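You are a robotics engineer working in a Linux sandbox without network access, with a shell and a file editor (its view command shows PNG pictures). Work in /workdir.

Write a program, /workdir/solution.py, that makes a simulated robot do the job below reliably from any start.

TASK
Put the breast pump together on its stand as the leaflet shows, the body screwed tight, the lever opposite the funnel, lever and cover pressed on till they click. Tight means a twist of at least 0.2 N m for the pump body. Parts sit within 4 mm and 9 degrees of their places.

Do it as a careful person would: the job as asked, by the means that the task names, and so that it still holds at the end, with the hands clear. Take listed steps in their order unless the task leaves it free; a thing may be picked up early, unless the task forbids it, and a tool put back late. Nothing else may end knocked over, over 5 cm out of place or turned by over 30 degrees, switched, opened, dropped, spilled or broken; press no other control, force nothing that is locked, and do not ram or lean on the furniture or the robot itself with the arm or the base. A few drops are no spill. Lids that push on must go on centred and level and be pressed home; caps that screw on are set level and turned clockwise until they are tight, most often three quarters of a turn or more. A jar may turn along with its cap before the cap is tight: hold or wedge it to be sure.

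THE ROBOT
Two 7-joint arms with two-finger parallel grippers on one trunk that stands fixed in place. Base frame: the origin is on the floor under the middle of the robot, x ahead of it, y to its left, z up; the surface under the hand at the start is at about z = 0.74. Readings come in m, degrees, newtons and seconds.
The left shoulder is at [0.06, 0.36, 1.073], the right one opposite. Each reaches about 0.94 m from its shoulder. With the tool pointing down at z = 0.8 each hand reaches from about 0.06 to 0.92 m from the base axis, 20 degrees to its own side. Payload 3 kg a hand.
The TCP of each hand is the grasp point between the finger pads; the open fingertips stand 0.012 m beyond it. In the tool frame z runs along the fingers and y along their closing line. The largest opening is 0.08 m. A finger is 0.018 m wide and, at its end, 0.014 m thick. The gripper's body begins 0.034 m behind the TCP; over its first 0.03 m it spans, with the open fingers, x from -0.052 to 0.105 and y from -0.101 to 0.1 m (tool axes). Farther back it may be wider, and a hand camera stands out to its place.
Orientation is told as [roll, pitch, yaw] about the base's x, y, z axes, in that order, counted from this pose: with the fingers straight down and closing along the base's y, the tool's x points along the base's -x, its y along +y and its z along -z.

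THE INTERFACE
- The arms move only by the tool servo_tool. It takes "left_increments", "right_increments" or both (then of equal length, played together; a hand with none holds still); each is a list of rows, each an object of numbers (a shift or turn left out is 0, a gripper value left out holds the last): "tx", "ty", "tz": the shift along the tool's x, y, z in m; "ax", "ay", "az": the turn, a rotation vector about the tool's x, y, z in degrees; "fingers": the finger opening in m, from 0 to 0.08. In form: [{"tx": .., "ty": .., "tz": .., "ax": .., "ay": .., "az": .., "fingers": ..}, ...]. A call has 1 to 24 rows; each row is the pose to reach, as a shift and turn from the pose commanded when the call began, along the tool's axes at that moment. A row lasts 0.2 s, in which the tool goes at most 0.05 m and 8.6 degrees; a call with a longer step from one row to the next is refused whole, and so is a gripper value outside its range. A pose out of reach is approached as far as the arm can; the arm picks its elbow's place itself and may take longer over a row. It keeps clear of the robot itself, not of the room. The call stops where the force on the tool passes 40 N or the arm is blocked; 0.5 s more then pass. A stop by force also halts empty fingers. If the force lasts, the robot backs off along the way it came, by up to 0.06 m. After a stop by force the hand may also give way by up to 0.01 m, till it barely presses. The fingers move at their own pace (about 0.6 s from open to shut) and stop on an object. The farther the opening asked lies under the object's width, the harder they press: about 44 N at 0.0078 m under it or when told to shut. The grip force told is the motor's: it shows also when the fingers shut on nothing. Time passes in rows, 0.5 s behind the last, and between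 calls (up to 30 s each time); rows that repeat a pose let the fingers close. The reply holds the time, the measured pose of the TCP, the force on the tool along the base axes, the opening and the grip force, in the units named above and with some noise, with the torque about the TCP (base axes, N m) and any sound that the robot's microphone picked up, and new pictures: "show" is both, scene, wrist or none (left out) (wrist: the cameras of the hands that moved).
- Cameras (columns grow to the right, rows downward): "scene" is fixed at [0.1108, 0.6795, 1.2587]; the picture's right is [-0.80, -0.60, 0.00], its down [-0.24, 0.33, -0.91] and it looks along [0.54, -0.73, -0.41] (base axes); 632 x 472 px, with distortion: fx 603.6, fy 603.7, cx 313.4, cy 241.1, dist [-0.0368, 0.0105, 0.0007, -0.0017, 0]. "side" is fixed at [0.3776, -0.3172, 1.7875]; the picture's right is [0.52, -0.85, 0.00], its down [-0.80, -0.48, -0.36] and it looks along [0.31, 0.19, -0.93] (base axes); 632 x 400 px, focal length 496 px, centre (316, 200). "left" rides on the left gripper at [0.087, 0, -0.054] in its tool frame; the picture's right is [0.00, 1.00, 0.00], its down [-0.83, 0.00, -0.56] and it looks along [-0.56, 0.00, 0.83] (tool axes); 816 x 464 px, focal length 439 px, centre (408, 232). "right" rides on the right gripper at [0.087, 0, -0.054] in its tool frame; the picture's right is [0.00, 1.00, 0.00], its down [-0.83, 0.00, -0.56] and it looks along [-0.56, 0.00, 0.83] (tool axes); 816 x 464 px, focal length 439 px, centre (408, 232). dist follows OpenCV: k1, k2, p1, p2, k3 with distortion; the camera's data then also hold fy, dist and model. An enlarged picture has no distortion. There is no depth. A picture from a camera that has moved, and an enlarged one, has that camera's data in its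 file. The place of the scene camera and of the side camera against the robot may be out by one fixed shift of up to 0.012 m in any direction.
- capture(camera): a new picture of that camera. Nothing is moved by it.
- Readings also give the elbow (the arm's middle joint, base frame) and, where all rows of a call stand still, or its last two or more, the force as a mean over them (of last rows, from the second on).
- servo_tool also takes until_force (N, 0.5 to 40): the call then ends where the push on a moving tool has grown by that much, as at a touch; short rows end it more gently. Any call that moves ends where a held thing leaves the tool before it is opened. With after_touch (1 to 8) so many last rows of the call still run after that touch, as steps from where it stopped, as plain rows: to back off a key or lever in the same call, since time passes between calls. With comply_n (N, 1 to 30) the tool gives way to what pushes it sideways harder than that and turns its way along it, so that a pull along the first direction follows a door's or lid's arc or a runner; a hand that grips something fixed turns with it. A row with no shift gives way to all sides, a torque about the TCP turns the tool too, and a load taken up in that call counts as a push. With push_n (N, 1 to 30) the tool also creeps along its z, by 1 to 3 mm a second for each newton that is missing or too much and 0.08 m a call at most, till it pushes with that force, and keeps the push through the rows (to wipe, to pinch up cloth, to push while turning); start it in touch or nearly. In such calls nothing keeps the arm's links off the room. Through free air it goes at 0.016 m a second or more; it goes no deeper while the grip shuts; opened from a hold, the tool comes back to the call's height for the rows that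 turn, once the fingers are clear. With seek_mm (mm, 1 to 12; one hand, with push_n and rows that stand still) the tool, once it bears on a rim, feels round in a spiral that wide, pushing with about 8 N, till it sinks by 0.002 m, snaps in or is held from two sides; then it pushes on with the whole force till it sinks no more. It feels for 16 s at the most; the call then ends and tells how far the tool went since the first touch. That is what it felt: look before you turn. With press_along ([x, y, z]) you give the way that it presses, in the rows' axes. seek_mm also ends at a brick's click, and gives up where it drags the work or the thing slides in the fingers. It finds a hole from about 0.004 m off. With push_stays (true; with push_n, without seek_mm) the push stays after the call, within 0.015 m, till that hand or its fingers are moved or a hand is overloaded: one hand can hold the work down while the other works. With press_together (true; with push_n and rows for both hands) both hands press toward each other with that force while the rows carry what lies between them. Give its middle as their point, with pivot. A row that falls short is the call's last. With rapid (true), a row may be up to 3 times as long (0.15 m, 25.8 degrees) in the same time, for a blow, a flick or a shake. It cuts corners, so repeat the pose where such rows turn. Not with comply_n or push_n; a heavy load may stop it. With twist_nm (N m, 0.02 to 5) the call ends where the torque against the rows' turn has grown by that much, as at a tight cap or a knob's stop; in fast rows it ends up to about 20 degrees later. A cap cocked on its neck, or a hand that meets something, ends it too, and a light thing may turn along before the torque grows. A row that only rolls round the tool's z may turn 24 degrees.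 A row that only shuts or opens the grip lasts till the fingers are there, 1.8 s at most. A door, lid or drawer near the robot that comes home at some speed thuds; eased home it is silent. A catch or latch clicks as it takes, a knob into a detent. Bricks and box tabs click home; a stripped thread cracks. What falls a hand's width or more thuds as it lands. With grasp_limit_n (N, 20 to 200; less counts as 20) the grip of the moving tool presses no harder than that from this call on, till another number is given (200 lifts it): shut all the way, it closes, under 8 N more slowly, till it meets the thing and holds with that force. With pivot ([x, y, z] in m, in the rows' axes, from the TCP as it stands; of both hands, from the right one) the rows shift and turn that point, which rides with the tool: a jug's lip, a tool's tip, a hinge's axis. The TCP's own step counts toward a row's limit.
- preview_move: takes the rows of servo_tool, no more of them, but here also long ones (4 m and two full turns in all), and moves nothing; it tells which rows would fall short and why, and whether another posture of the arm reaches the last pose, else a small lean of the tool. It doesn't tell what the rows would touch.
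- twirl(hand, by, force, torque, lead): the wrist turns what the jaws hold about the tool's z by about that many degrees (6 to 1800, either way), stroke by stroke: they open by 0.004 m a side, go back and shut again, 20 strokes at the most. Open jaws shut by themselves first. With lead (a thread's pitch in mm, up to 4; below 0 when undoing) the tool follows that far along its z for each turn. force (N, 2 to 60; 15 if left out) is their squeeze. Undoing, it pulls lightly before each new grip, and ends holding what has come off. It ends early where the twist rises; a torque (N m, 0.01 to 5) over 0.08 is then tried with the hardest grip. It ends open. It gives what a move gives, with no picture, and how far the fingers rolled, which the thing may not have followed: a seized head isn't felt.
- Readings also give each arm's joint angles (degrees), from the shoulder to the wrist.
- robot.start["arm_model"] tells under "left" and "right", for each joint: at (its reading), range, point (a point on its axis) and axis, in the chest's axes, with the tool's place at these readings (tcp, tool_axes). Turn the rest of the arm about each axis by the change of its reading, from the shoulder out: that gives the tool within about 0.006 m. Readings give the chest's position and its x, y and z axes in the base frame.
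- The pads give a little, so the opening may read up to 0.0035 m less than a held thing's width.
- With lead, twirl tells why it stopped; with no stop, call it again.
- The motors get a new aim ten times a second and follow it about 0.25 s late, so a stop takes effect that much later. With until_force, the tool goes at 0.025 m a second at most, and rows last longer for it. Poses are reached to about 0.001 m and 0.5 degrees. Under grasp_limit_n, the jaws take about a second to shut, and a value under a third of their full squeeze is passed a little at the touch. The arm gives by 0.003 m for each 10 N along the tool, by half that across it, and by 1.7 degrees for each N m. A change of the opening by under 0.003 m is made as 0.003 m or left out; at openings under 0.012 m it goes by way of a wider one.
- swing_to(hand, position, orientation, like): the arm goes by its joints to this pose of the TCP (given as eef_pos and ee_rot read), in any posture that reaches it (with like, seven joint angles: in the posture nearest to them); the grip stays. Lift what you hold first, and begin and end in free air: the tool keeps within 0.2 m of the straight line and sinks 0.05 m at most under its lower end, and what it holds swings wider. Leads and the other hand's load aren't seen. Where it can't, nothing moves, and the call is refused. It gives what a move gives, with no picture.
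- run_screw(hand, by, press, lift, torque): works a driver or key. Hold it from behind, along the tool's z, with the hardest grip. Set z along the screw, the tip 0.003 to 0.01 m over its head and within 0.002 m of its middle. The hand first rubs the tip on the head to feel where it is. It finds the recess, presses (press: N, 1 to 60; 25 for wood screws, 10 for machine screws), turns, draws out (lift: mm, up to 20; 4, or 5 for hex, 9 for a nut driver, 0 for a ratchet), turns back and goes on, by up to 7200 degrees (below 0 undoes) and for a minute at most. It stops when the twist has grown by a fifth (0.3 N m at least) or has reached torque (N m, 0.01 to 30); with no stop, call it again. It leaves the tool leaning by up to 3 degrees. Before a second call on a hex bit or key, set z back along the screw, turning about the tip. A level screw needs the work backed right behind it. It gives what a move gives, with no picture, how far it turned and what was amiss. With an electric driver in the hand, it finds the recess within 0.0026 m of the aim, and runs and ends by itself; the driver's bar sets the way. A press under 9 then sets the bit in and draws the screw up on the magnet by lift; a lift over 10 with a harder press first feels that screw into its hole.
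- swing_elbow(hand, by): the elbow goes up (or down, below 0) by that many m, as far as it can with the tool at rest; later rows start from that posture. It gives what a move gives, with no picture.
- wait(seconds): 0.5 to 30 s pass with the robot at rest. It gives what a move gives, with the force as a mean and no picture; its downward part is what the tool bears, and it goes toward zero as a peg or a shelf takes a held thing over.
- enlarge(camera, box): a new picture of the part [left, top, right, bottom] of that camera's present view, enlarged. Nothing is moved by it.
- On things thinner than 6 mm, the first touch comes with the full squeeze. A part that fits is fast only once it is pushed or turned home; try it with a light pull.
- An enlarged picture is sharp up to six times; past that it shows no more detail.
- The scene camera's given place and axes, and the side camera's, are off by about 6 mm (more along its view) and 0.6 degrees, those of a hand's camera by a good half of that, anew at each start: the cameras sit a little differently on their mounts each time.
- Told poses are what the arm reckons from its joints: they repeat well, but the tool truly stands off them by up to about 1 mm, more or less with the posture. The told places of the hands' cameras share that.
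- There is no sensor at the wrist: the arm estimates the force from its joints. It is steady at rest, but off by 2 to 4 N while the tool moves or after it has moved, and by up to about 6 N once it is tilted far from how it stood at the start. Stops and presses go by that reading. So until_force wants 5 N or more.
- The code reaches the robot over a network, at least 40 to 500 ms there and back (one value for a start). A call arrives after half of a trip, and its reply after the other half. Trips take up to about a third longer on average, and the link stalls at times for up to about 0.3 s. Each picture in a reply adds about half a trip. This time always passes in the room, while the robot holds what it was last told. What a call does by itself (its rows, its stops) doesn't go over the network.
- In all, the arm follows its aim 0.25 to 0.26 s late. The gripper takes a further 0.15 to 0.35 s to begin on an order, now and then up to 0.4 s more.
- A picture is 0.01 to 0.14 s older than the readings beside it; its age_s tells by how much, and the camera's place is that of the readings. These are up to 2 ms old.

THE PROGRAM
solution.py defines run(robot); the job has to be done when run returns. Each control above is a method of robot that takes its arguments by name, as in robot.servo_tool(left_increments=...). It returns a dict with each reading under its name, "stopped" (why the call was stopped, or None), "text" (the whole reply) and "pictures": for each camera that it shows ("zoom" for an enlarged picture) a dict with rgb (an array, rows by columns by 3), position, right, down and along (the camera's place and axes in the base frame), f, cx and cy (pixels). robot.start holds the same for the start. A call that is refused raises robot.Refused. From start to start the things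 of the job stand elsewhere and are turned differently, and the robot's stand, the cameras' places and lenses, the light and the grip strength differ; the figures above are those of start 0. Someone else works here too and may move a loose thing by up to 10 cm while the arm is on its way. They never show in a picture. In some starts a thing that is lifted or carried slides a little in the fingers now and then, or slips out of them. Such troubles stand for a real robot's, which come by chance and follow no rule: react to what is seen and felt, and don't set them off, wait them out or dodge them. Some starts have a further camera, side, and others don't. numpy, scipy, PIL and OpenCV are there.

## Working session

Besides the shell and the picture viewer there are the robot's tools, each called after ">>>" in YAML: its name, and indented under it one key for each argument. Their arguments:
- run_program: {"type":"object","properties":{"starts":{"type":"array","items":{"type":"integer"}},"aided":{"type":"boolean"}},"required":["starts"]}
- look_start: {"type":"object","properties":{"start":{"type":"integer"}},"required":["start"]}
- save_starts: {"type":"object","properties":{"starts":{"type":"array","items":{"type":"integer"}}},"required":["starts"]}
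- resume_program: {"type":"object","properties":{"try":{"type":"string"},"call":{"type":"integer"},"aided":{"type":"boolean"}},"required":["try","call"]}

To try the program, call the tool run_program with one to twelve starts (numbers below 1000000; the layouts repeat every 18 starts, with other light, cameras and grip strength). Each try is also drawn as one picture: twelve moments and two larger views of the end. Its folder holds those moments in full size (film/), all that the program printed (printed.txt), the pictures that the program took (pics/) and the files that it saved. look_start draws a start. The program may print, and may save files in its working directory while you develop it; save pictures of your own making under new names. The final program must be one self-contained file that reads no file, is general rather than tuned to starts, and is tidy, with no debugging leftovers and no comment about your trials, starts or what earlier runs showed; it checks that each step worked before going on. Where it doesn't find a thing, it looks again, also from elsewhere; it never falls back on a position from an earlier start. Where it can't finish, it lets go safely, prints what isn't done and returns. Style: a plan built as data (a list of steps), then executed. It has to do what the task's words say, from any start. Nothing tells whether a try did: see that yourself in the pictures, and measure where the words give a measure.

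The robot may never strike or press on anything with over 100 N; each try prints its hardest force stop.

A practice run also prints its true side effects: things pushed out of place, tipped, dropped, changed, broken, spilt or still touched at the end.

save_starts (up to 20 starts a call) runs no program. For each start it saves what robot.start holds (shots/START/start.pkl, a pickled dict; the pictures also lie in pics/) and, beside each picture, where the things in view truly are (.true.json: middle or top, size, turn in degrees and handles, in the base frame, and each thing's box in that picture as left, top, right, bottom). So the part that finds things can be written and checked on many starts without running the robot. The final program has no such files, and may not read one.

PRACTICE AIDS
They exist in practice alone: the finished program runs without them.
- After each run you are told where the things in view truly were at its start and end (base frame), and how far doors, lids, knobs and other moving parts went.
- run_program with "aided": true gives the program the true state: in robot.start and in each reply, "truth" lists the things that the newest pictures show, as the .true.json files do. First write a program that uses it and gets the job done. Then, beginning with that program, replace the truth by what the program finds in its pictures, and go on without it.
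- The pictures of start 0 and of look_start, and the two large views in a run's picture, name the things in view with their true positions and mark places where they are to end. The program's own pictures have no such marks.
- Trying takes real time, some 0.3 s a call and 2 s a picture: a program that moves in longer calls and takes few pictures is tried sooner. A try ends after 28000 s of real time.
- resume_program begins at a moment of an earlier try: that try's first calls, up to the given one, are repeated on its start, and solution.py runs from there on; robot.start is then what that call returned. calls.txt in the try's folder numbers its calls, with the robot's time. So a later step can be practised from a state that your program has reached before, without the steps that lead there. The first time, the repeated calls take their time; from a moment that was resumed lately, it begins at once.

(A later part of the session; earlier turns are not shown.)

```bash
cd /workdir && cat src/i_job.py
```

```text
# ------------------------------------------------------------------ putting the parts together

def above(height):
    return frame(height * MM * Z)


@dataclass
class Seat:
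    """Where a part belongs on another, in mm.

    The part travels `depth` once the two overlap, and is let go `short` of its place, the fingers opening to
    `release` at least. Fingertips that are `span` apart can press on its face at the height `top`. In its place
    it can lean by `play` degrees.
    """
    onto: str
    place: np.ndarray
    depth: float
    top: float
    span: float = 0
    short: float = 0
    release: float = 0
    thread: float = 0
    play: float = 3.2
    clicks: bool = False
    keyed: bool = False
    slanted: bool = False


SEATS = {
    "bottle": Seat("stand", above(12), 34, 94, span=20),
    "valve": Seat("bottle", above(82), 12, 24),
    "body": Seat("bottle", above(81), 25, 80, span=26, short=6, thread=7, play=5.5),
    "diaphragm": Seat("body", above(64), 16, 24, span=26),
    "stem": Seat("diaphragm", above(4.3), 20, 45.7),
    "lever": Seat("body", above(70), 43, 22.8, span=20, release=74, clicks=True, keyed=True),
    "funnel": Seat("body", PORT @ above(-18), 18, 59, span=40, play=6.5, slanted=True),
    "cushion": Seat("funnel", above(14), 45, 44, span=36, short=7, slanted=True),
    "cover": Seat("funnel", above(53), 6, 24, clicks=True, slanted=True),
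}
SAG = frame(np.array([1.3, 0, 19.1]) * MM) @ turn(Y, 5.5) @ above(-18)  # the funnel's play in the port
FLANKS = np.array([-95, 95])
PITCH, PORT_ASIDE = 3, 38
SIDE_RUN_UP = 0.135
LIGHT_PUSH, FIRM_PUSH, TIGHT = 6, 32, 0.45


def crowding(hand, postures, worker_joints):
    """The cost of the postures' nearness to the other arm."""
    return 6 * np.exp(-hand.arm.gaps(postures, hand.other.cloud(worker_joints)) / 0.012)


class Assembly(Handling):
    def __init__(self, robot):
        self.fitter, self.joined = None, []
        super().__init__(robot)

    def set_out(self, name):
        """Sets the stand where both hands can work on it."""
        if name not in self.things:
            raise Setback(f"the {name} isn't found")
        part = self.things[name]
        goal = self.free_spot(part)
        log("spot", goal[:3, 3], part.centre)
        if norm((goal - part.pose)[:3, 3]) > 5 * MM or part.pose[2, 2] < 0.99:
            hand, tool, joints = self.fetch(name, goal @ SPINS, self.hands)
            self.lay_down(hand, tool, joints)
            self.inspect(hand, part)
        if part.pose[2, 2] < 0.99:
            raise Setback(f"the {name} isn't upright")
        part.pose = frame(np.r_[part.centre[:2], TABLE])
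        self.pump.append(name)

    # -------------------------------------------------------------- measuring at the pump

    def column(self, but=None):
        """What stands upright in the stand, from the top down and put back at its known height; or else the stand."""
        for thing in self.built(1)[::-1]:
            rise = TABLE + SEATS["bottle"].place[2, 3] - self.things["bottle"].pose[2, 3]
            thing.pose = frame(rise * Z) @ thing.pose
        names = [name for name in self.pump[:0:-1] if name != but and not SEATS[name].slanted]
        return [self.things[name] for name in names or ["stand"]]

    def hanging(self, but=None):
        """The funnel with what is on it. It has play of its own."""
        return [self.things[name] for name in self.pump[:0:-1] if name != but and SEATS[name].slanted]

    def goal(self, name, out=0):
        return self.things[SEATS[name].onto].pose @ SEATS[name].place @ above(out)

    def home(self, name):
        """Where a part comes to rest once it is let go."""
        return self.goal(name) @ (SAG if name == "funnel" else above(SEATS[name].thread * (name not in self.pump)))

    def offset(self, name, place):
        """How far a part is above a place and beside it, in mm, and by how many degrees it is askew."""
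        pose = inv(place) @ self.things[name].pose
        askew = norm(difference(np.eye(4), pose)[1]) if SEATS[name].keyed else angle(pose[:3, 2], Z)
        return np.array([pose[2, 3] / MM, norm(pose[:2, 3]) / MM, askew])

    def within(self, name, out, beside, askew):
        return (np.abs(self.offset(name, self.home(name))) < (out, beside, askew)).all()

    def assume_home(self, name):
        part, home = self.things[name], self.home(name)
        part.pose = frame(home[:3, 3], (turn_onto(part.pose[:3, 2], home[:3, 2]) @ part.pose)[:3, :3])

    def locate_pump(self, views, *riders):
        """Fits the pump, as a whole, to the views. Returns its parts."""
        whole = self.hanging() + self.column()
        foot, others = whole[-1].pose, self.things.values()
        spun = [upright(foot) @ turn(Z, spin) for spin in (OUTWARD if len(whole) > 2 else [0])]
        found = refit(whole, IN_STAND, views, others, [*nudges(4 * MM), *spun[:5] @ inv(foot)], 0.66, riders)
        if found < 0.45:
            leaning = [upright(foot) @ turn(spin[:3, 0], 4) for spin in SPINS[::6]]
            wider = (leaning + ([] if self.hanging() else spun[5:])) @ inv(whole[-1].pose)
            found = refit(whole, IN_STAND, views, others, [*nudges(10 * MM), *wider], 0.55, riders)
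        _S["found"] = [found]  # dev
        if found < 0.33:
            log("lost", found, shot(views, whole, self))
            raise Setback("the pump isn't where it was")
        return whole

    def glance(self, hand):
        """Finds the pump again from above, after the body has been turned."""
        if self.offset("body", self.goal("body"))[0] < 0:
            self.assume_home("body")
        column = self.column()
        views = self.close_views([hand], np.vstack([thing.points for thing in column]))
        was = column[0].pose  # dev
        self.locate_pump(views)
        log("glance", _S.get("found"), (column[0].pose - was)[:3, 3] * 1000, difference(was, column[0].pose)[1], self.offset("body", self.goal("body")), shot(views, column, self))

    def measure(self, hands, focus):
        """Fits the first hand's load and the pump to close views from the hands. Returns their traces."""
        part, points = hands[0].load, np.vstack([thing.points for thing in self.column() + self.hanging()])
        views = self.close_views(hands, np.vstack([part.points, points[norm(points - focus) < 0.07]]))
        top, hold = self.column()[0], hands[0].hold  # dev
        was = top.pose  # dev
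        self.check_load(hands[0], views)
        groups = [([part], LOOSE), (self.locate_pump(views), IN_STAND)]
        traces = fit(groups, views, self.things.values(), 2 * MM, rounds=2)
        log("measure", _S["found"], "pump", (top.pose - was)[:3, 3] * 1000, difference(was, top.pose)[1], angle(self.column()[-1].pose[:3, 2], Z), "hold", (inv(hands[0].tool) @ part.pose - hold)[:3, 3] * 1000, shot(views, [part] + self.column() + self.hanging(), self))
        hands[0].take_on(part)
        return traces

    def check_last(self, traces):
        """Makes sure, by its outline and its colour, that the part put on last is still there."""
        last = self.built()[-1]
        shares = [share_of([last.shape.colour], last, trace.view, colour_labels(trace.view))
                  for trace in traces if trace.thing is last and len(trace.local) > 25]
        log("last", self.pump[-1], support(traces, [last]), shares)
        gone = shares and (support(traces, [last]) < 0.27 or (max(shares) < 0.1 and last not in self.hanging()))
        if gone and self.first_alarm(last):
            self.pump.pop()
            raise self.lost(last, "has come off the pump")

    def locate_on_pump(self, name, views):
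        """Fits the pump, and then a part at its seat, to the views. Returns the support for the part."""
        part, others = self.things[name], self.things.values()
        self.assume_home(name)
        self.locate_pump(views, part)
        groups = [([part], ON_SEAT), (self.column(name), IN_STAND)]
        if hanging := self.hanging(name):
            funnel = hanging[-1].pose
            sags = [turn_onto(funnel[:3, 2], place[:3, 2], funnel[:3, 3])
                    for place in (self.home("funnel"), self.goal("funnel"))]
            found = refit(hanging, ON_SEAT, views, others, [np.eye(4)] + sags)
            _S["found"] += [found, self.offset("funnel", self.home("funnel"))]  # dev
            groups.append((hanging, ON_SEAT))
        self.assume_home(name)
        astray = nudges(2.5 * MM) + [above(out) for out in (4, -4, 9)]
        astray += [turn(Z, spin) for spin in ([] if part.shape.round else OUTWARD[1:])]
        astray += [above(tilt / 2) @ turn(axis, tilt, part.shape.centre)
                   for tilt in (14, 28) for axis in (X, Y, -X, -Y)]
        home = part.pose
        found = refit([part], ON_SEAT, views, others, home @ np.array(astray) @ inv(part.pose), 0.66)
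        if found < 0.5:
            tilts = [np.eye(4)] + [turn(spin[:3, 0], tilt) for tilt in (15, 35) for spin in SPINS[::8]]
            perched = [home @ above(out) @ tilt for tilt in tilts for out in np.arange(8, SEATS[name].depth + 9, 8)]
            found = refit([part], LOOSE, views, others, np.array([part.pose] + perched) @ inv(part.pose), 0.66)
        fit(groups, views, others, 2 * MM, rounds=2)
        return found

    def review(self, name, hand):
        """Measures how a part sits on the pump. While that looks odd, the other hand looks from further sides."""
        part, views = self.things[name], []
        self.assume_home(name)
        points = part.points
        shown = np.vstack([points, self.things[SEATS[name].onto].points])
        for _ in range(3):
            views = self.close_views(self.onlookers(hand, points, hand.joints[None], views), shown) + views[1:]
            found = self.locate_on_pump(name, views)
            log("review", name, found, _S["found"], self.offset(name, self.home(name)), share_of(["table", "white"], part, views[0], colour_labels(views[0])), shot(views, [part] + self.column() + self.hanging(), self))
            if found > 0.5 and self.within(name, 4, 2.8, 6.5):
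                break
        hand.busy = False
        tru(self, name, SEATS[name].onto, "body", "bottle")  # dev
        pale = share_of(["table", "white"], part, views[0], colour_labels(views[0])) > 0.85
        if found < 0.3 or (pale and part.shape.colour != "white"):
            raise self.lost(part, "isn't on the pump")

    def onlookers(self, hand, points, postures, earlier_views=()):
        hand.busy = True
        return [hand] + [hand.other] * self.watch(hand.other, points, postures, earlier_views)

    # -------------------------------------------------------------- fitting a part

    def insert(self, name):
        """Puts a part in its place. One that isn't seen on the table may be at its seat already."""
        self.things.setdefault(name, Thing(SHAPES[name], self.home(name)))
        seat, hands = SEATS[name], [self.fitter] if SEATS[name].slanted else self.hands
        at_seat = not self.holder() and self.within(name, 14, 7, 20)
        hand = self.hover(name, hands) if at_seat else self.put_in(name, hands)
        for presses in range(4):
            self.review(name, hand)
            if self.is_home(name, presses):
                self.pump.append(name)
                self.clicks = 0
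                return
            if self.within(name, *((14, 7, 20) if presses < 2 else (5, 5, 11))):
                self.press(name, hand, FIRM_PUSH if seat.clicks else LIGHT_PUSH + 2)
            else:
                hand = self.put_in(name, hands)
        raise Setback(f"the {name} doesn't sit right")

    def is_home(self, name, presses):
        seat = SEATS[name]
        if seat.clicks:
            return self.clicks or (presses > 1 and self.within(name, 1.2, 2.5, 7))
        return self.within(name, *((3.3, 4, 7.5) if presses > 1 else (3 if seat.thread else 2.3, 2.8, seat.play)))

    def put_in(self, name, hands):
        """Fetches a part, lines it up with its seat, puts it in and lets go. Returns the hand that did it."""
        part, seat = self.things[name], SEATS[name]
        if name in self.joined:
            raise Setback("the pump is out of its stand")
        try:
            spins = SPINS[:1] if seat.keyed else SPINS
            hand, tool, joints = self.fetch(name, self.goal(name, seat.short) @ spins, hands)
        except Unreachable:
            if self.within(name, 25, 15, 45):
                del self.things[name]
            elif self.fitter and norm(part.centre - self.things["stand"].centre) < 0.16:
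                self.make_room(part)
            raise
        axis = self.goal(name)[:3, 2]
        line = np.array([frame((out - seat.short) * MM * axis) @ tool for out in (seat.depth + 18, 0, seat.depth + 50)])
        postures = hand.arm.solve(line, joints)[0]
        self.travel(hand, line[2], postures[2])
        if seat.slanted:
            self.back_up(hand, postures)
            hands = [hand]
        else:
            hands = self.onlookers(hand, carry(self.goal(name, seat.depth / 2), part.shape.points), postures)
        hand.move(line[0])
        self.line_up(name, hands)

        def remaining():
            return self.offset(name, self.goal(name, seat.short))[0] * MM

        axis, unloaded, self.clicks = self.goal(name)[:3, 2], hand.force, 0
        hand.slide(frame(-remaining() * axis) @ hand.aim, 2.5 * MM, until_force=15)
        if not self.clicks:
            force, beyond = (FIRM_PUSH, 8 * MM) if seat.clicks else (LIGHT_PUSH, 3 * MM)
            self.push(hand, -axis, force, unloaded, remaining() + beyond)
        log("pushed", self.clicks, self.offset(name, self.goal(name, seat.short)))
        if not self.clicks:
            hand.slide(hand.tool, 3 * MM)
            self.measure(hands, part.centre)
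            log("seen", self.offset(name, self.goal(name, seat.short)))
            if remaining() > 6 * MM:
                hand.slide(frame((seat.depth + 10) * MM * axis) @ hand.aim, 5 * MM)
                raise Setback(f"the {name} caught on its way in")
        hand.let_go(opening=seat.release * MM)
        if seat.slanted:
            self.unbrace(hand.other)
        return hand

    def line_up(self, name, hands):
        """Brings the held part before its seat, till the pictures show it in line."""
        part, hand, out = self.things[name], hands[0], SEATS[name].depth + 7
        for lap in range(5):
            self.check_last(self.measure(hands, self.goal(name, out)[:3, 3]))
            goal = self.goal(name, out)
            if not SEATS[name].keyed:
                goal = frame(goal[:3, 3], (turn_onto(part.pose[:3, 2], goal[:3, 2]) @ part.pose)[:3, :3])
            log("line up", difference(part.pose, goal)[0] * 1000, difference(part.pose, goal)[1])
            settled = lap and close_to(part.pose, goal, 1.5, 1.5 + lap / 2)
            if not close_to(part.pose, goal, 30, 15):
                break
            hand.move(goal @ inv(part.pose) @ hand.aim, 6 * MM)
            if settled:
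                return
        raise Setback(f"the {name} can't be lined up")

    def pressing(self, name, hands):
        """The hand, pose and posture before it that best put the fingertips just over a part."""
        seat, part = SEATS[name], self.things[name]
        proud = carry(inv(self.home(name)), part.points)[:, 2].max() / MM
        tools = self.home(name) @ SPINS @ grip_pose(max(proud, seat.top) + 4, 0, 0, 12)
        choices = []
        for hand in hands:
            joints, costs = self.appraise(hand, tools, seat.span * MM, 0, self.cloud(part), 0, hover=0.04)
            choices += zip(costs + np.abs(joints - hand.joints).max(1) / 100, itertools.repeat(hand), tools, joints)
        cost, *best = cheapest(choices)
        if not np.isfinite(cost):
            raise Setback(f"the {name} can't be reached")
        return best

    def hover(self, name, hands):
        """Brings one of the hands over a part on the pump, and returns it."""
        hand, tool, joints = self.pressing(name, hands)
        self.travel(hand, *hand.arm.behind(tool, joints, HOVER), 0.08)
        return hand

    def press(self, name, hand, force):
        """Presses a part home with the fingertips."""
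        seat, (hand, tool, joints) = SEATS[name], self.pressing(name, [hand])
        self.travel(hand, backed(tool, 0.04), joints, seat.span * MM)
        if seat.slanted:
            self.back_up(hand, hand.arm.solve(tool[None], joints)[0])
        unloaded = hand.force
        hand.slide(tool, 5 * MM, until_force=15)
        self.push(hand, tool[:3, 2], force, unloaded, 0.022)
        hand.draw_back(HOVER)
        if seat.slanted:
            self.unbrace(hand.other)

    # -------------------------------------------------------------- holding the bottle and turning the body

    def side_holds(self, hand, bearings, cloud):
        """Poses that hold the bottle from the side, pointing along the bearings; their postures and costs."""
        waist = frame(spot(self.things["bottle"].pose, 60 * MM * Z))
        tools = np.array([waist @ grip_pose(0, around, -63, 8) for around in bearings])
        joints, costs = self.appraise(hand, tools, 0.07, 0, cloud, 5 * MM, SIDE_RUN_UP)
        return tools, hand.arm.solve(tools, joints)[0], costs

    def brace(self, hand, bearings, worker_joints):
        bearings, asides = np.array([(around + aside, aside) for around in bearings for aside in range(-18, 19, 6)]).T
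        tools, joints, costs = self.side_holds(hand, bearings, self.cloud(*self.built()))
        costs += (asides / 15) ** 2 + crowding(hand, joints, worker_joints)
        starts, postures = zip(*(hand.arm.behind(tool, near, SIDE_RUN_UP) for tool, near in zip(tools, joints)))
        best = self.first_clear(hand, postures, costs)
        if best is None:
            raise Setback("there is no room to hold the bottle")
        log("brace", hand.name, bearings[best], asides[best], costs[best], hand.arm.gaps(joints[[best]], hand.other.cloud(worker_joints)) * 1000, costs.min())
        hand.other.busy = True
        self.travel(hand, starts[best], postures[best], 0.07)
        self.close_on(hand, tools[best], 0.053, SHAPES["bottle"])
        hand.busy = True

    def back_up(self, hand, postures):
        """Has the other hand hold the bottle, with a finger behind it, while this one works on the port."""
        self.brace(hand.other, self.port_bearing() + FLANKS, postures)

    def unbrace(self, hand):
        hand.let_go(SIDE_RUN_UP, 0.071)

    def make_room(self, part):
        """Slides the pump away from a part that lies under it."""
        self.travel(self.fitter, self.rest(self.fitter))
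        self.back_up(self.fitter, self.fitter.joints)
        holder, cloud = self.fitter.other, self.cloud(*self.built())
        points, obstacles = np.vstack([thing.points for thing in self.built()]), cKDTree(cloud)
        shifts = np.array([frame(0.06 * spin[:3, 0]) for spin in SPINS[::2]])
        costs = [-100 * norm((carry(shift, points) - part.centre)[:, :2]).min()
                 if obstacles.query(carry(shift, points))[0].min() > 6 * MM else np.inf for shift in shifts]
        costs = self.appraise(holder, shifts @ holder.aim, 0.07, costs, cloud, 5 * MM, SIDE_RUN_UP)[1]
        cost, shift = cheapest(zip(costs, shifts))
        log("shift", cost, shift[:3, 3])
        if np.isfinite(cost):
            holder.move(shift @ holder.aim, 5 * MM)
            for thing in self.built():
                thing.pose = shift @ thing.pose
        self.unbrace(holder)

    def grip_ring(self, hand, way, arounds=(0, 180)):
        """Takes the body from above, so that the wrist has the most room to turn that way: 1 is clockwise."""
        body = self.things["body"]
        if hand.load:
            hand.let_go(0.05)
        grasps = np.array([grip_pose(66, around, 0, 3.5) for around in arounds])
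        joints, costs = hand.arm.solve(backed(body.pose @ grasps, 0.05))
        reached = np.isfinite(costs) & (hand.arm.roll_room(joints, -way) > 4)
        k = np.argmax(np.where(reached, hand.arm.roll_room(joints, way), -1))
        self.travel(hand, backed(body.pose @ grasps[k], 0.05), joints[k], 0.064)
        self.glance(hand)
        self.close_on(hand, upright(body.pose @ above(66)) @ above(-66) @ grasps[k], 0.05, body.shape)
        hand.take_on(body)

    def stroke(self, hand, degrees, lead=0, lean=0, step=12):
        """Rolls the hand clockwise. It sinks by `lean` mm at once, and by `lead` mm for each turn."""
        rolls = np.linspace(0, degrees, int(abs(degrees) / step) + 2)
        return hand.servo([above(-lean - lead * roll / 360) @ hand.aim @ turn(Z, roll) for roll in rolls])

    def turn_body(self, hand, degrees, **sinking):
        way = np.sign(degrees)
        while degrees * way > 3:
            if not hand.load or hand.arm.roll_room(hand.joints, way) < min(abs(degrees), 100):
                self.grip_ring(hand, way)
            start, roll = hand.aim, np.clip(hand.arm.roll_room(hand.joints, way), 3, abs(degrees))
            if self.stroke(hand, way * roll, **sinking):
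                roll = (way * difference(start, hand.aim)[1][2] + 8) % 360
            log("stroke", way * roll, hand.force, hand.torque, hand.joints)
            degrees -= way * roll

    def port_bearing(self):
        return bearing(self.things["body"].pose[:3, 0])

    def screwing(self):
        """The hand that best holds the bottle while the other turns the body, and the bearing that it points along."""
        centre, choices = frame(self.things["body"].pose[:3, 3]), []
        for holder in self.hands:
            holding, costs = self.side_holds(holder, AROUND, self.cloud(*self.built()))[1:]
            starts = np.array([centre @ grip_pose(66, around + PORT_ASIDE + 180, 0, 3.5) for around in AROUND])
            joints, awkward = holder.other.arm.solve(starts)
            costs += awkward + np.maximum(70 - holder.other.arm.roll_room(joints, 1), 0) / 10
            choices += [(costs[k] + crowding(holder, holding[[k]], joints[k])[0], holder, around)
                        for k, around in enumerate(AROUND)]
        return cheapest(choices)[1:]

    def screw(self, name):
        """Runs the body down its thread, then holds the bottle and twists, till it has proved tight twice in a row.

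        The bottle may turn along while it isn't held, and the grippers leave each other little room while it is.
        """
        holder, around = self.screwing()
        hand, firm = holder.other, 0
        least = max(self.offset(name, self.goal(name))[0] + 0.5, 1) * 360 / PITCH
        log("screw", 0, holder.name, around, least)
        for _ in range(12):
            self.travel(holder, self.rest(holder))
            self.turn_body(hand, least + (self.port_bearing() - least - around - PORT_ASIDE) % 360, lead=PITCH, lean=2)
            self.grip_ring(hand, 1, [180])
            self.brace(holder, [around], hand.joints)
            firm, least = firm + 1 if self.tighten(hand, holder) else 0, 120
            self.unbrace(holder)
            hand.let_go(0.05)
            if firm == 2:
                break
        self.review(name, hand)
        if firm < 2 or not self.within(name, 2.5, 3.5, 5):
            raise Setback(f"the {name} hasn't gone down its thread")
        self.joined = list(self.pump)

    def tighten(self, hand, holder):
        """Turns on in short strokes. Tells whether the arms, at rest, bore a firm twist after two of them."""
        unloaded, firm = hand.torque - holder.torque, 0
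        for _ in range(8):
            if self.stroke(hand, 7.5, PITCH, step=4) or holder.width < holder.girth - 8 * MM:
                break
            firm += (hand.torque - holder.torque - unloaded)[2] / 2 > TIGHT
            log("tighten", firm, 0, (hand.torque - holder.torque - unloaded)[2] / 2, hand.torque[2], holder.torque[2], hand.force, holder.width * 1000)
            tru(self, "body", "bottle")  # dev
            if firm == 2:
                return True
        return False

    def port_work(self, hand, around, cloud):
        """What it costs a hand to work on the port if that points along a bearing, and the postures for it."""
        port = frame(self.things["body"].pose[:3, 3]) @ turn(Z, around) @ PORT
        tools = port @ SPINS[::6] @ grip_pose(50, 0, 0, 0)
        costs = self.appraise(hand, tools, 0.07, 0, cloud, 0, hover=0.09)[1]
        joints = hand.arm.solve(tools)[0]
        overhang = max(0.1 - self.inland(spot(port, 0.1 * Z))[0], 0)
        return np.sort(costs)[1] + 25 * overhang, np.vstack([joints, hand.arm.solve(backed(tools, 0.1), joints)[0]])

    def face(self, name):
        """Turns the pump in its stand so that one hand can work on the port while the other holds the bottle."""
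        body, choices, staying = self.things[name], [], (*FIXTURES, "cushion", "cover")
        cloud = self.cloud(*(thing for part, thing in self.things.items() if part not in staying))
        for hand in self.hands:
            holding, costs = self.side_holds(hand.other, AROUND, cloud)[1:]
            far = sum(not np.isfinite(self.taking(hand, part, grasps_of(part).seating)[1].min())
                      for part, seat in SEATS.items() if seat.slanted and part in self.things)
            for k, side in itertools.product(np.flatnonzero(np.isfinite(costs)), FLANKS):
                cost, postures = self.port_work(hand, AROUND[k] + side, cloud)
                strayed = min(max(self.port_work(hand, AROUND[k] + side + stray, cloud)[0] for stray in (-20, 20)), 6)
                cost += costs[k] + strayed / 3 + 3 * far + crowding(hand.other, holding[[k]], postures)[0]
                choices.append((cost, hand, AROUND[k] + side))
                _S.setdefault("face", []).append((cost, hand.name, wrap(AROUND[k] + side), side, costs[k], strayed, far))  # dev
        if not np.isfinite(cheapest(choices)[0]):
            raise Setback("there is no room to work on the port")
        self.fitter, around = cheapest(choices)[1:]
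        log("face", cheapest(choices)[0], self.fitter.name, around, self.port_bearing())
        hand = min(self.hands, key=lambda hand: norm(hand.tool[:3, 3] - body.centre))
        self.travel(hand.other, self.rest(hand.other))
        self.turn_body(hand, wrap(self.port_bearing() - around))
        if hand.load:
            hand.let_go()
            self.glance(hand)

    def straighten(self, name):
        """Sets the pump upright if the work on the port has left it wedged aslant in its stand."""
        bottle, holder = self.things["bottle"], self.fitter.other
        for _ in range(4):
            log("lean", angle(bottle.pose[:3, 2], Z))
            if angle(bottle.pose[:3, 2], Z) < 2.2:
                return
            self.travel(self.fitter, self.rest(self.fitter))
            self.back_up(self.fitter, self.fitter.joints)
            self.push(holder, -Z, LIGHT_PUSH, holder.force, 3 * MM)
            holder.slide(above(-1.5) @ upright(bottle.pose) @ inv(bottle.pose) @ holder.aim, 2 * MM)
            self.unbrace(holder)
            self.review(name, self.hover(name, self.hands))
        raise Setback("the pump leans in its stand")

    # -------------------------------------------------------------- after a setback, and at the end

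    def step_back(self):
        """Lets go of the pump and draws both hands back. A part that is carried stays in its hand."""
        for hand in sorted(self.hands, key=lambda hand: hand.load is not None):
            hand.slide(hand.tool, 5 * MM)
            if hand.girth and (hand.load is None or hand.load in self.built()):
                hand.let_go(0.12, min(hand.width + 0.018, 0.08))
            else:
                hand.draw_back(0.06)

    def get_ready(self, setbacks):
        """After a setback, finds everything anew; but a part that is still in the hand first gets another try."""
        for hand in self.hands:
            hand.busy = False
        if setbacks:
            self.step_back()
        if not self.surveyed or (setbacks and not (self.holder() and setbacks % 2)):
            if self.holder():
                self.put_aside(self.holder())
            self.survey()

    def clear_away(self):
        if self.holder():
            self.put_aside(self.holder())
        for hand in self.hands:
            self.travel(hand, self.rest(hand))
```

```bash
cd /workdir && cat src/c_fit.py src/d_find.py src/z_plan.py
```

```text
# ------------------------------------------------------------------ fitting outlines to pictures

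def slack(shift, rise, lean, spin):
    """How far a pose is expected to be off: sideways and upward in mm, leaning and spinning in degrees."""
    return np.array([shift * MM, shift * MM, rise * MM, lean * DEG, lean * DEG, spin * DEG])


FIXED = slack(1e-3, 1e-3, 1e-3, 1e-3)
STANDING = slack(8, 0.4, 0.2, 15)
LYING = slack(8, 1.5, 4, 15)
LOOSE = slack(5, 5, 8, 8)
IN_STAND = slack(3, 0.7, 1, 8)
ON_SEAT = slack(2, 3, 3, 8)
POSTURE = slack(0.5, 0.5, 0.06, 0.06)
MOUNT = slack(4, 4, 0.5, 0.5)


@dataclass(eq=False)
class Camera:
    """Holds the correction from a camera's told pose to its true one."""
    mount: np.ndarray = field(default_factory=lambda: np.eye(4))


class View:
    def __init__(self, picture, camera, blockers=(), play=POSTURE):
        self.picture, self.camera, self.blockers, self.play = picture, camera, list(blockers), play
        self.f, self.middle = picture["f"], np.array([picture["cx"], picture["cy"]]) - 0.5
        axes = Rotation.from_matrix(np.c_[picture["right"], picture["down"], picture["along"]]).as_matrix()
        self.told = frame(picture["position"], axes)
        self.size = np.array(picture["rgb"].shape[1::-1])
        self.nudge = np.eye(4)

    @property
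    def pose(self):
        return self.told @ self.camera.mount @ self.nudge

    @cached_property
    def tones(self):
        return np.log(cv2.GaussianBlur(np.asarray(self.picture["rgb"], np.float32), (0, 0), 0.7) + 120)

    @cached_property
    def grain(self):
        return np.median(norm(self.tones[2::4, ::4] - self.tones[:-2:4, ::4]))

    def project(self, points):
        local = carry(inv(self.pose), np.atleast_2d(points))
        depth = np.maximum(local[:, 2], 1e-3)
        return self.middle + self.f * local[:, :2] / depth[:, None], depth

    def covers(self, pixels, border=3):
        return ((pixels > border) & (pixels < self.size - 1 - border)).all(-1)


class Trace:
    """A thing's outline in one view, and the picture's edges found across it."""

    def __init__(self, thing, view, others, reach, spacing=1):
        self.thing, self.view = thing, view
        eye, form = view.pose[:3, 3], thing.pose @ thing.squash
        local, tangents = thing.shape.outline(spot(inv(form), eye), spacing)
        points = carry(form, local)
        pixels, depth = view.project(points)
        along = view.project(carry(form, local + tangents * 0.1 * MM))[0] - pixels
        seen = np.flatnonzero(view.covers(pixels) & (norm(along) * depth > 0.02 * MM * view.f))
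        for other in view.blockers + [t for t in others if t is not thing]:
            if len(seen):
                seen = seen[~other.hides(points[seen] + unit(eye - points[seen]) * MM, eye)]
        self.local, self.pixels = carry(thing.squash, local[seen]), pixels[seen]
        self.across = unit(along[seen])[:, ::-1] * [1, -1]
        self.scale = depth[seen] / view.f
        if len(seen):
            self.offsets, self.strength = self.edges(int(np.clip(reach / np.median(self.scale), 5, 70)))

    def edges(self, span, keep=6):
        steps = np.arange(-span - 2, span + 3)
        line = self.pixels[:, None] + steps[:, None] * self.across[:, None]
        sideways = (self.across[:, ::-1] * [1, -1] * np.clip(0.35 * MM / self.scale, 0.5, 2)[:, None])[:, None]
        tones = np.mean([cv2.remap(self.view.tones, (line + k * sideways).astype(np.float32), None, cv2.INTER_CUBIC,
                                   borderMode=cv2.BORDER_REPLICATE) for k in range(-2, 3)], axis=0)
        slope = norm(tones[:, 2:] - tones[:, :-2])
        low, mid, high = slope[:, :-2], slope[:, 1:-1], slope[:, 2:]
        floor = 3 * self.view.grain + 0.012 + 0.35 * ndimage.maximum_filter1d(mid, 9, axis=1)
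        strength = np.where((mid > low) & (mid >= high), mid ** 3 / (mid ** 3 + floor ** 3), 0)
        offsets = steps[2:-2] + np.clip(0.5 * (high - low) / np.maximum(2 * mid - low - high, 1e-9), -0.5, 0.5)
        best = np.argsort(-strength, axis=1)[:, :keep]
        return np.take_along_axis(offsets, best, 1), np.take_along_axis(strength, best, 1)

    def misses(self, blur):
        """The outline's points now, how far the edges lie from them, and how well each edge matches."""
        points = carry(self.thing.pose, self.local)
        pixels = self.view.project(points)[0]
        moved = ((pixels - self.pixels) * self.across).sum(1)
        miss = (self.offsets - moved[:, None]) * self.scale[:, None]
        blur = np.hypot(blur, 0.5 * self.scale)
        return points, pixels, miss, self.strength * np.exp(-0.5 * (miss / blur[:, None]) ** 2), blur

    def pull(self, blur):
        points, pixels, miss, match, blur = self.misses(blur)
        total = match.sum(1)
        slant = ((pixels - self.view.middle) * self.across).sum(1) / self.view.f
        direction = np.c_[self.across, -slant] @ self.view.pose[:3, :3].T
        return points, direction, (match * miss).sum(1) / (total + 1e-9), 0.15 * total / (total + 0.15) / blur ** 2

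    def support(self):
        return self.misses(0.4 * MM)[3].max(1)


def fit(groups, views, others=(), reach=6 * MM, spacing=1, cameras=(), anchors=(), riders=(), rounds=3):
    """Moves groups of things, given as (things, slack), till their outlines lie on the views' edges.

    Listed cameras have their mounts corrected too; anchors are (thing, view) pairs known to be in place.
    Riders move with the first group, but aren't traced. Returns the traces of the things.
    """
    owner = {thing: k for k, (things, _) in enumerate(groups) for thing in things}
    blocks = list(range(len(groups))) + list(views) + list(cameras)
    columns = {block: np.arange(6 * k, 6 * k + 6) for k, block in enumerate(blocks)}
    prior = np.concatenate([s for _, s in groups] + [v.play for v in views] + [MOUNT] * len(cameras)) ** -2.0
    gone = np.zeros(len(prior))
    scene = list(owner) + [thing for thing in others if thing not in owner]
    for view in views:
        view.nudge = np.eye(4)
    for lap in range(rounds):
        span = max(reach / 2 ** lap, 1.5 * MM)
        traces = [Trace(thing, view, scene, span, spacing) for thing in owner for view in views
                  if view.covers(view.project(carry(thing.pose, thing.shape.points[::40]))[0]).any()]
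        traces = [t for t in traces + [Trace(thing, view, (), span) for thing, view in anchors] if len(t.local) > 5]
        for blur in np.geomspace(span / 2.5, max(span / 10, 0.2 * MM), 7):
            pivots = [things[0].centre for things, _ in groups]
            matrix, vector = np.diag(prior), -prior * gone
            for k, (things, _) in enumerate(groups):
                if all(thing.shape.round for thing in things):
                    spin = np.r_[0, 0, 0, things[0].pose[:3, 2]]
                    matrix[np.ix_(columns[k], columns[k])] += 1e7 * np.outer(spin, spin)
            for trace in traces:
                points, direction, miss, weight = trace.pull(blur)
                eye = trace.view.pose
                by_eye = -np.c_[direction @ eye[:3, :3], np.cross(points - eye[:3, 3], direction) @ eye[:3, :3]]
                terms = {trace.view.camera: by_eye, trace.view: by_eye}
                if trace.thing in owner:
                    k = owner[trace.thing]
                    terms[k] = np.c_[direction, np.cross(points - pivots[k], direction)]
                used = np.concatenate([columns[block] for block in terms if block in columns])
                slopes = np.hstack([term for block, term in terms.items() if block in columns])
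                matrix[np.ix_(used, used)] += slopes.T @ (slopes * weight[:, None])
                vector[used] += slopes.T @ (weight * miss)
            step = 1.4 * np.linalg.solve(matrix, vector)
            gone += step
            for thing, k in (owner | dict.fromkeys(riders, 0)).items():
                thing.pose = twist(step[columns[k]], pivots[k]) @ thing.pose
            for view in views:
                view.nudge = view.nudge @ twist(step[columns[view]])
            for camera in cameras:
                camera.mount = camera.mount @ twist(step[columns[camera]])
    return traces


def support(traces, things):
    """The share of the things' visible outlines that lies on edges."""
    matches = np.concatenate([np.zeros(3)] + [trace.support() for trace in traces if trace.thing in things])
    return matches.mean()


def nudges(size):
    return [np.eye(4)] + [frame(sign * size * axis) for axis in (X, Y) for sign in (-1, 1)]


def refit(things, play, views, others, changes, enough=0.6, riders=()):
    """Fits a group from several changes of its pose, till one is supported well enough; keeps the best."""
    starts, best = {thing: thing.pose for thing in (*things, *riders)}, (-1, None)
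    for change, reach in [(changes[0], 2.5 * MM)] + [(change, 6 * MM) for change in changes]:
        for thing, start in starts.items():
            thing.pose = change @ start
        found = support(fit([(things, play)], views, others, reach, riders=riders), things)
        if found > best[0] + 0.025:
            best = found, [thing.pose for thing in starts]
        if best[0] > enough:
            break
    for thing, pose in zip(starts, best[1]):
        thing.pose = pose
    return best[0]


# ------------------------------------------------------------------ finding things on the table

# Red against blue, and green against both, as logarithms counted from the table's own hue.
HUES = {"table": (0, 0), "white": (0.3, 0), "purple": (0.17, -0.5), "yellow": (1.5, 0.9), "green": (0.07, 0.5),
        "pink": (0.75, -0.7), "wood": (0.92, 0.11)}
LABEL = {colour: k + 1 for k, colour in enumerate(HUES)}
CELL, CORNER, CELLS = 3 * MM, np.array([0.15, -0.84]), (350, 560)
LEVELS = np.arange(2, 120, 5) * MM
LEDGES = (0, 0, 8, 22)  # a fallen part lies mostly on the table, else on a foot plate or the block


def silhouette(view, things, border=5):
    mask = np.zeros(view.size[::-1], np.uint8)
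    for thing, chunk in ((thing, chunk) for thing in things for chunk in thing.shape.chunks):
        pixels, depth = view.project(carry(thing.pose, chunk))
        if (depth > 0.01).sum() > 2:
            cv2.fillConvexPoly(mask, cv2.convexHull(pixels[depth > 0.01].clip(-2e4, 2e4).astype(np.int32)), 1)
    return cv2.dilate(mask, np.ones((2 * border + 1,) * 2)) > 0


def map_to_view(view, height=0):
    back = inv(view.pose)
    lens = np.array([[view.f, 0, view.middle[0]], [0, view.f, view.middle[1]], [0, 0, 1]])
    return lens @ np.c_[back[:3, :2] * CELL, spot(back, np.r_[CORNER, TABLE + height])]


def from_above(view, image, height=0):
    return cv2.warpPerspective(image, map_to_view(view, height), CELLS, flags=cv2.INTER_NEAREST | cv2.WARP_INVERSE_MAP)


def colour_labels(view):
    tones = np.log(cv2.GaussianBlur(np.asarray(view.picture["rgb"], np.float32), (0, 0), 1) + 4)
    hues = tones @ np.array([[1, -1], [0, 2], [-1, -1]], np.float32)
    hidden = silhouette(view, view.blockers)
    plain = hues[~hidden & (np.abs(hues[..., 1] - np.median(hues[::5, ::5, 1])) < 0.15)][::7]
    hues -= np.median(plain[plain[:, 0] < np.percentile(plain[:, 0], 12) + 0.17], axis=0)
    nearest = np.argmin([(hues[..., 0] - a) ** 2 + (hues[..., 1] - b) ** 2 for a, b in HUES.values()], axis=0)
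    return np.where(hidden, 0, nearest + 1).astype(np.uint8)


def share_of(colours, thing, view, labels):
    """How much of a thing's place in a view has one of the colours; nothing, if too little of it shows."""
    pixel = np.median(norm(thing.points - view.pose[:3, 3])) / view.f
    inside = labels[(ndimage.distance_transform_edt(silhouette(view, [thing], 0)) * pixel > 2 * MM) & (labels > 0)]
    return np.isin(inside, [LABEL[colour] for colour in colours]).mean() if len(inside) * pixel ** 2 > 0.011 ** 2 else 0


def vanished(thing, view, labels):
    return share_of(["table"], thing, view, labels) > 0.6


class Overview:
    """Maps of where each colour stands over the table, voted from several views."""

    def __init__(self, views):
        self.views, self.labels = views, [colour_labels(view) for view in views]
        bare = np.any([from_above(v, labels) == LABEL["table"] for v, labels in zip(views, self.labels)], axis=0)
        patches = ndimage.label(ndimage.binary_opening(bare, iterations=3))[0]
        cells = np.argwhere(patches == np.argmax(np.bincount(patches.ravel(), minlength=2)[1:]) + 1)
        self.top = np.zeros(bare.shape, np.uint8)
        if len(cells):
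            cv2.fillConvexPoly(self.top, cv2.convexHull(cells[:, ::-1].astype(np.int32)), 1)
        for view, labels in zip(views, self.labels):
            beyond = cv2.warpPerspective(self.top, map_to_view(view), labels.shape[::-1]) == 0
            labels[beyond & np.isin(labels, (LABEL["white"], LABEL["wood"]))] = 0

    def leave_out(self, things):
        for view, labels in zip(self.views, self.labels):
            labels[silhouette(view, things)] = 0

    def misses(self, thing):
        """In how many views the bare table shows where a thing should be."""
        return sum(vanished(thing, view, labels) for view, labels in zip(self.views, self.labels))

    def agreement(self, thing):
        """How well a thing's silhouettes coincide with the patches of its colour."""
        both = either = 0
        for view, labels in zip(self.views, self.labels):
            inside = silhouette(view, [thing], 0)
            near = cv2.dilate(inside.view(np.uint8), np.ones((25, 25))) > 0
            inside, seen = inside[near], labels[near]
            coloured, bare = seen == LABEL[thing.shape.colour], seen == LABEL["table"]
            both += (inside & coloured).sum()
            either += (inside & bare | coloured).sum() + 0.15 * (inside & ~bare & ~coloured).sum()
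        return both / (either + 50)

    def maps(self, colour):
        layers = []
        for height in LEVELS:
            votes = np.array([from_above(view, labels, height) for view, labels in zip(self.views, self.labels)])
            yes, no = ((votes == LABEL[c]).sum(0, dtype=np.float32) for c in (colour, "table"))
            layers.append(np.minimum((yes - 2 * no) / (yes + 2 * no + 1), self.top))
        return np.array(layers)


def resting_poses(name, maps, _views):
    """For each way a thing can rest, the poses whose footprints best match the maps."""
    shape = SHAPES[name]
    most = 1 if name == "leaflet" else max(2, sum(other.colour == shape.colour for other in SHAPES.values()))
    half = int(shape.radius / CELL) + 6
    for rest in shape.rests[:1] if name in FIXTURES else shape.rests + PERCHES.get(name, []):
        levels = 1 if name in FIXTURES else np.searchsorted(LEVELS, carry(rest, shape.points)[:, 2].max())
        plan = np.pad(maps[:levels].max(0), half)
        best, chosen = np.full(maps[0].shape, -1, np.float32), np.zeros(maps[0].shape)
        for spin in np.arange(0, 1 if shape.round and abs(rest[2, 2]) > 0.999 else 360, min(15, 1 / shape.radius)):
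            footprint = np.zeros((2 * half + 1,) * 2, np.uint8)
            cells = (carry(turn(Z, spin) @ rest, shape.points)[:, :2] / CELL).round().astype(int) + half
            footprint[cells[:, 1], cells[:, 0]] = 1
            gap = np.ones((int(3 * shape.step / CELL) // 2 * 2 + 1,) * 2)
            inside = ndimage.binary_fill_holes(cv2.morphologyEx(footprint, cv2.MORPH_CLOSE, gap))
            halo = ndimage.binary_dilation(inside, iterations=5) & ~ndimage.binary_dilation(inside)
            template = (inside / inside.sum() - 0.7 * halo / halo.sum()).astype(np.float32)
            score = cv2.matchTemplate(plan, template, cv2.TM_CCORR)
            chosen[score > best] = spin
            best = np.maximum(best, score)
        peaks = np.argwhere((best == ndimage.maximum_filter(best, 13)) & (best > 0.25))
        for row, column in sorted(peaks, key=lambda peak: -best[tuple(peak)])[:most]:
            yield frame(np.r_[CORNER + CELL * np.array([column, row]), TABLE]) @ turn(Z, chosen[row, column]) @ rest


def hugging(shape, lump, eyes, count=240):
    """Poses in any attitude that keep a shape inside a lump of cells, and on the rays that saw those cells."""
    dice, inside = np.random.default_rng(len(lump)), cKDTree(lump)
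    points, seen = thinned(shape.points, shape.radius / 4), dice.choice(lump, 120)
    rays = unit(seen - dice.choice(eyes, len(seen)))
    floors = TABLE + dice.choice(LEDGES, count) * MM
    poses = np.array([frame(lump.mean(0), rotation) @ frame(-points.mean(0))
                      for rotation in Rotation.from_quat(dice.normal(size=(count, 4))).as_matrix()])
    for lap in range(60):
        poses[:, 2, 3] = floors - (poses[:, 2, :3] @ shape.points.T).min(1)
        moved, rows = carry(poses, points), np.arange(len(poses))[:, None]
        along = moved @ rays.T - (seen * rays).sum(1)
        nearest = ((moved ** 2).sum(2, keepdims=True) - 2 * moved @ seen.T - along ** 2).argmin(1)
        on_rays = seen + along[rows, nearest, np.arange(len(seen)), None] * rays
        starts = np.hstack([moved, moved[rows, nearest]])
        pulls, middles = np.hstack([lump[inside.query(moved)[1]], on_rays]) - starts, starts.mean(1)
        arms = starts - middles[:, None]
        spins = np.cross(arms, pulls).sum(1) / (arms ** 2).sum((1, 2))[:, None]
        steps = np.c_[2 * pulls.mean(1) * (1, 1, 0), 3 * spins]
        order = np.argsort((pulls ** 2).sum((1, 2)))[:max(count - 7 * lap, 40)]
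        poses, floors = np.array([twist(steps[k], middles[k]) @ poses[k] for k in order]), floors[order]
    attitudes = poses[:, :3, 2 * shape.round:] * (1, 1, 1, 25)[2 * shape.round:]
    alike = np.abs(attitudes - attitudes[:, None]).max((2, 3)) < 0.17
    return poses[~np.tril(alike, -1).any(1)][:8]


def tumbled_poses(name, maps, views):
    """Poses for a part that may have fallen anyhow, at the weightiest lumps of its colour."""
    yield from resting_poses(name, maps, views)
    lumps = ndimage.label(maps > 0.45)[0]
    weights = np.bincount(lumps[LEVELS < 0.04].ravel(), np.maximum(maps[LEVELS < 0.04].ravel() - 0.45, 0) ** 2)
    for number in np.argsort(-weights)[:min(3, (weights > 0.5).sum())]:
        level, row, column = np.nonzero((lumps == number) & (maps > maps[lumps == number].max() - 0.2))
        lump = np.c_[CORNER + CELL * np.c_[column, row], TABLE + LEVELS[level]]
        eyes = [view.pose[:3, 3] for view in views if view.covers(view.project(lump.mean(0))[0]).any()]
        if eyes and name not in FIXTURES:
            yield from hugging(SHAPES[name], lump, eyes)


def resting_slack(thing):
    return STANDING if abs(thing.pose[2, 2]) > 0.999 else LYING


def find(names, guesses, least, overview, known):
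    """Looks for the named things. Each goes where its outline fits best and nothing fits better."""
    maps, offers, found = {}, [], {}
    overview.leave_out(known)
    for name in names:
        shape = SHAPES[name]
        if shape.colour not in maps:
            maps[shape.colour] = overview.maps(shape.colour)
        for pose in guesses(name, maps[shape.colour], overview.views):
            thing = Thing(shape, pose)
            traces = fit([([thing], resting_slack(thing))], overview.views, known, 10 * MM, spacing=2)
            thing.dbg = (support(traces, [thing]), overview.agreement(thing))  # dev
            offers.append((support(traces, [thing]) + overview.agreement(thing), name, thing))
    for merit, name, thing in sorted(offers, key=lambda offer: -offer[0]):
        taken = any((other.distance(thing.points) < 2 * MM).mean() > 0.1 for other in found.values())
        if merit > least and name not in found and not taken:
            found[name] = thing
    log("find", [(name, thing.dbg, found.get(name) is thing) for merit, name, thing in offers if merit > 1.2 or found.get(name) is thing])
    return found


PLAN = [
    (Assembly.set_out, "stand"),
    (Assembly.insert, "bottle"),
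    (Assembly.insert, "valve"),
    (Assembly.insert, "body"),
    (Assembly.screw, "body"),
    (Assembly.face, "body"),
    (Assembly.insert, "diaphragm"),
    (Assembly.insert, "stem"),
    (Assembly.insert, "lever"),
    (Assembly.insert, "funnel"),
    (Assembly.insert, "cushion"),
    (Assembly.insert, "cover"),
    (Assembly.straighten, "cover"),
]
ATTEMPTS = 8
SETBACKS = (Setback, ValueError, LookupError)  # the last two arise when a picture leaves a fit without data


def carry_out(job, plan):
    """Works through the plan, going back to any part that has come off again. Returns the steps left undone."""
    done, setbacks, attempts = 0, 0, [0] * len(plan)
    done = _S["done"]  # dev
    while done < len(plan) and attempts[done] < ATTEMPTS:
        attempts[done] += 1
        try:
            job.get_ready(setbacks)
            done = next((k for k in range(done) if plan[k][1] not in job.pump), done)
            action, name = plan[done]
            _S["done"] = done  # dev
            log("STEP", action.__name__, name, setbacks)
            action(job, name)
            done, setbacks = done + 1, 0
        except SETBACKS as setback:
            log("SETBACK", setback)
            print(f"Setback: {setback}")
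            setbacks += 1
    return plan[done:]


def run(robot):
    job = Assembly(robot)
    undone = carry_out(job, PLAN)
    with suppress(*SETBACKS):
        if undone:
            job.step_back()
        job.clear_away()
    if undone:
        print("Not done:", ", ".join(f"{action.__name__} {name}" for action, name in undone))
    else:
        print("The pump is put together.")
```

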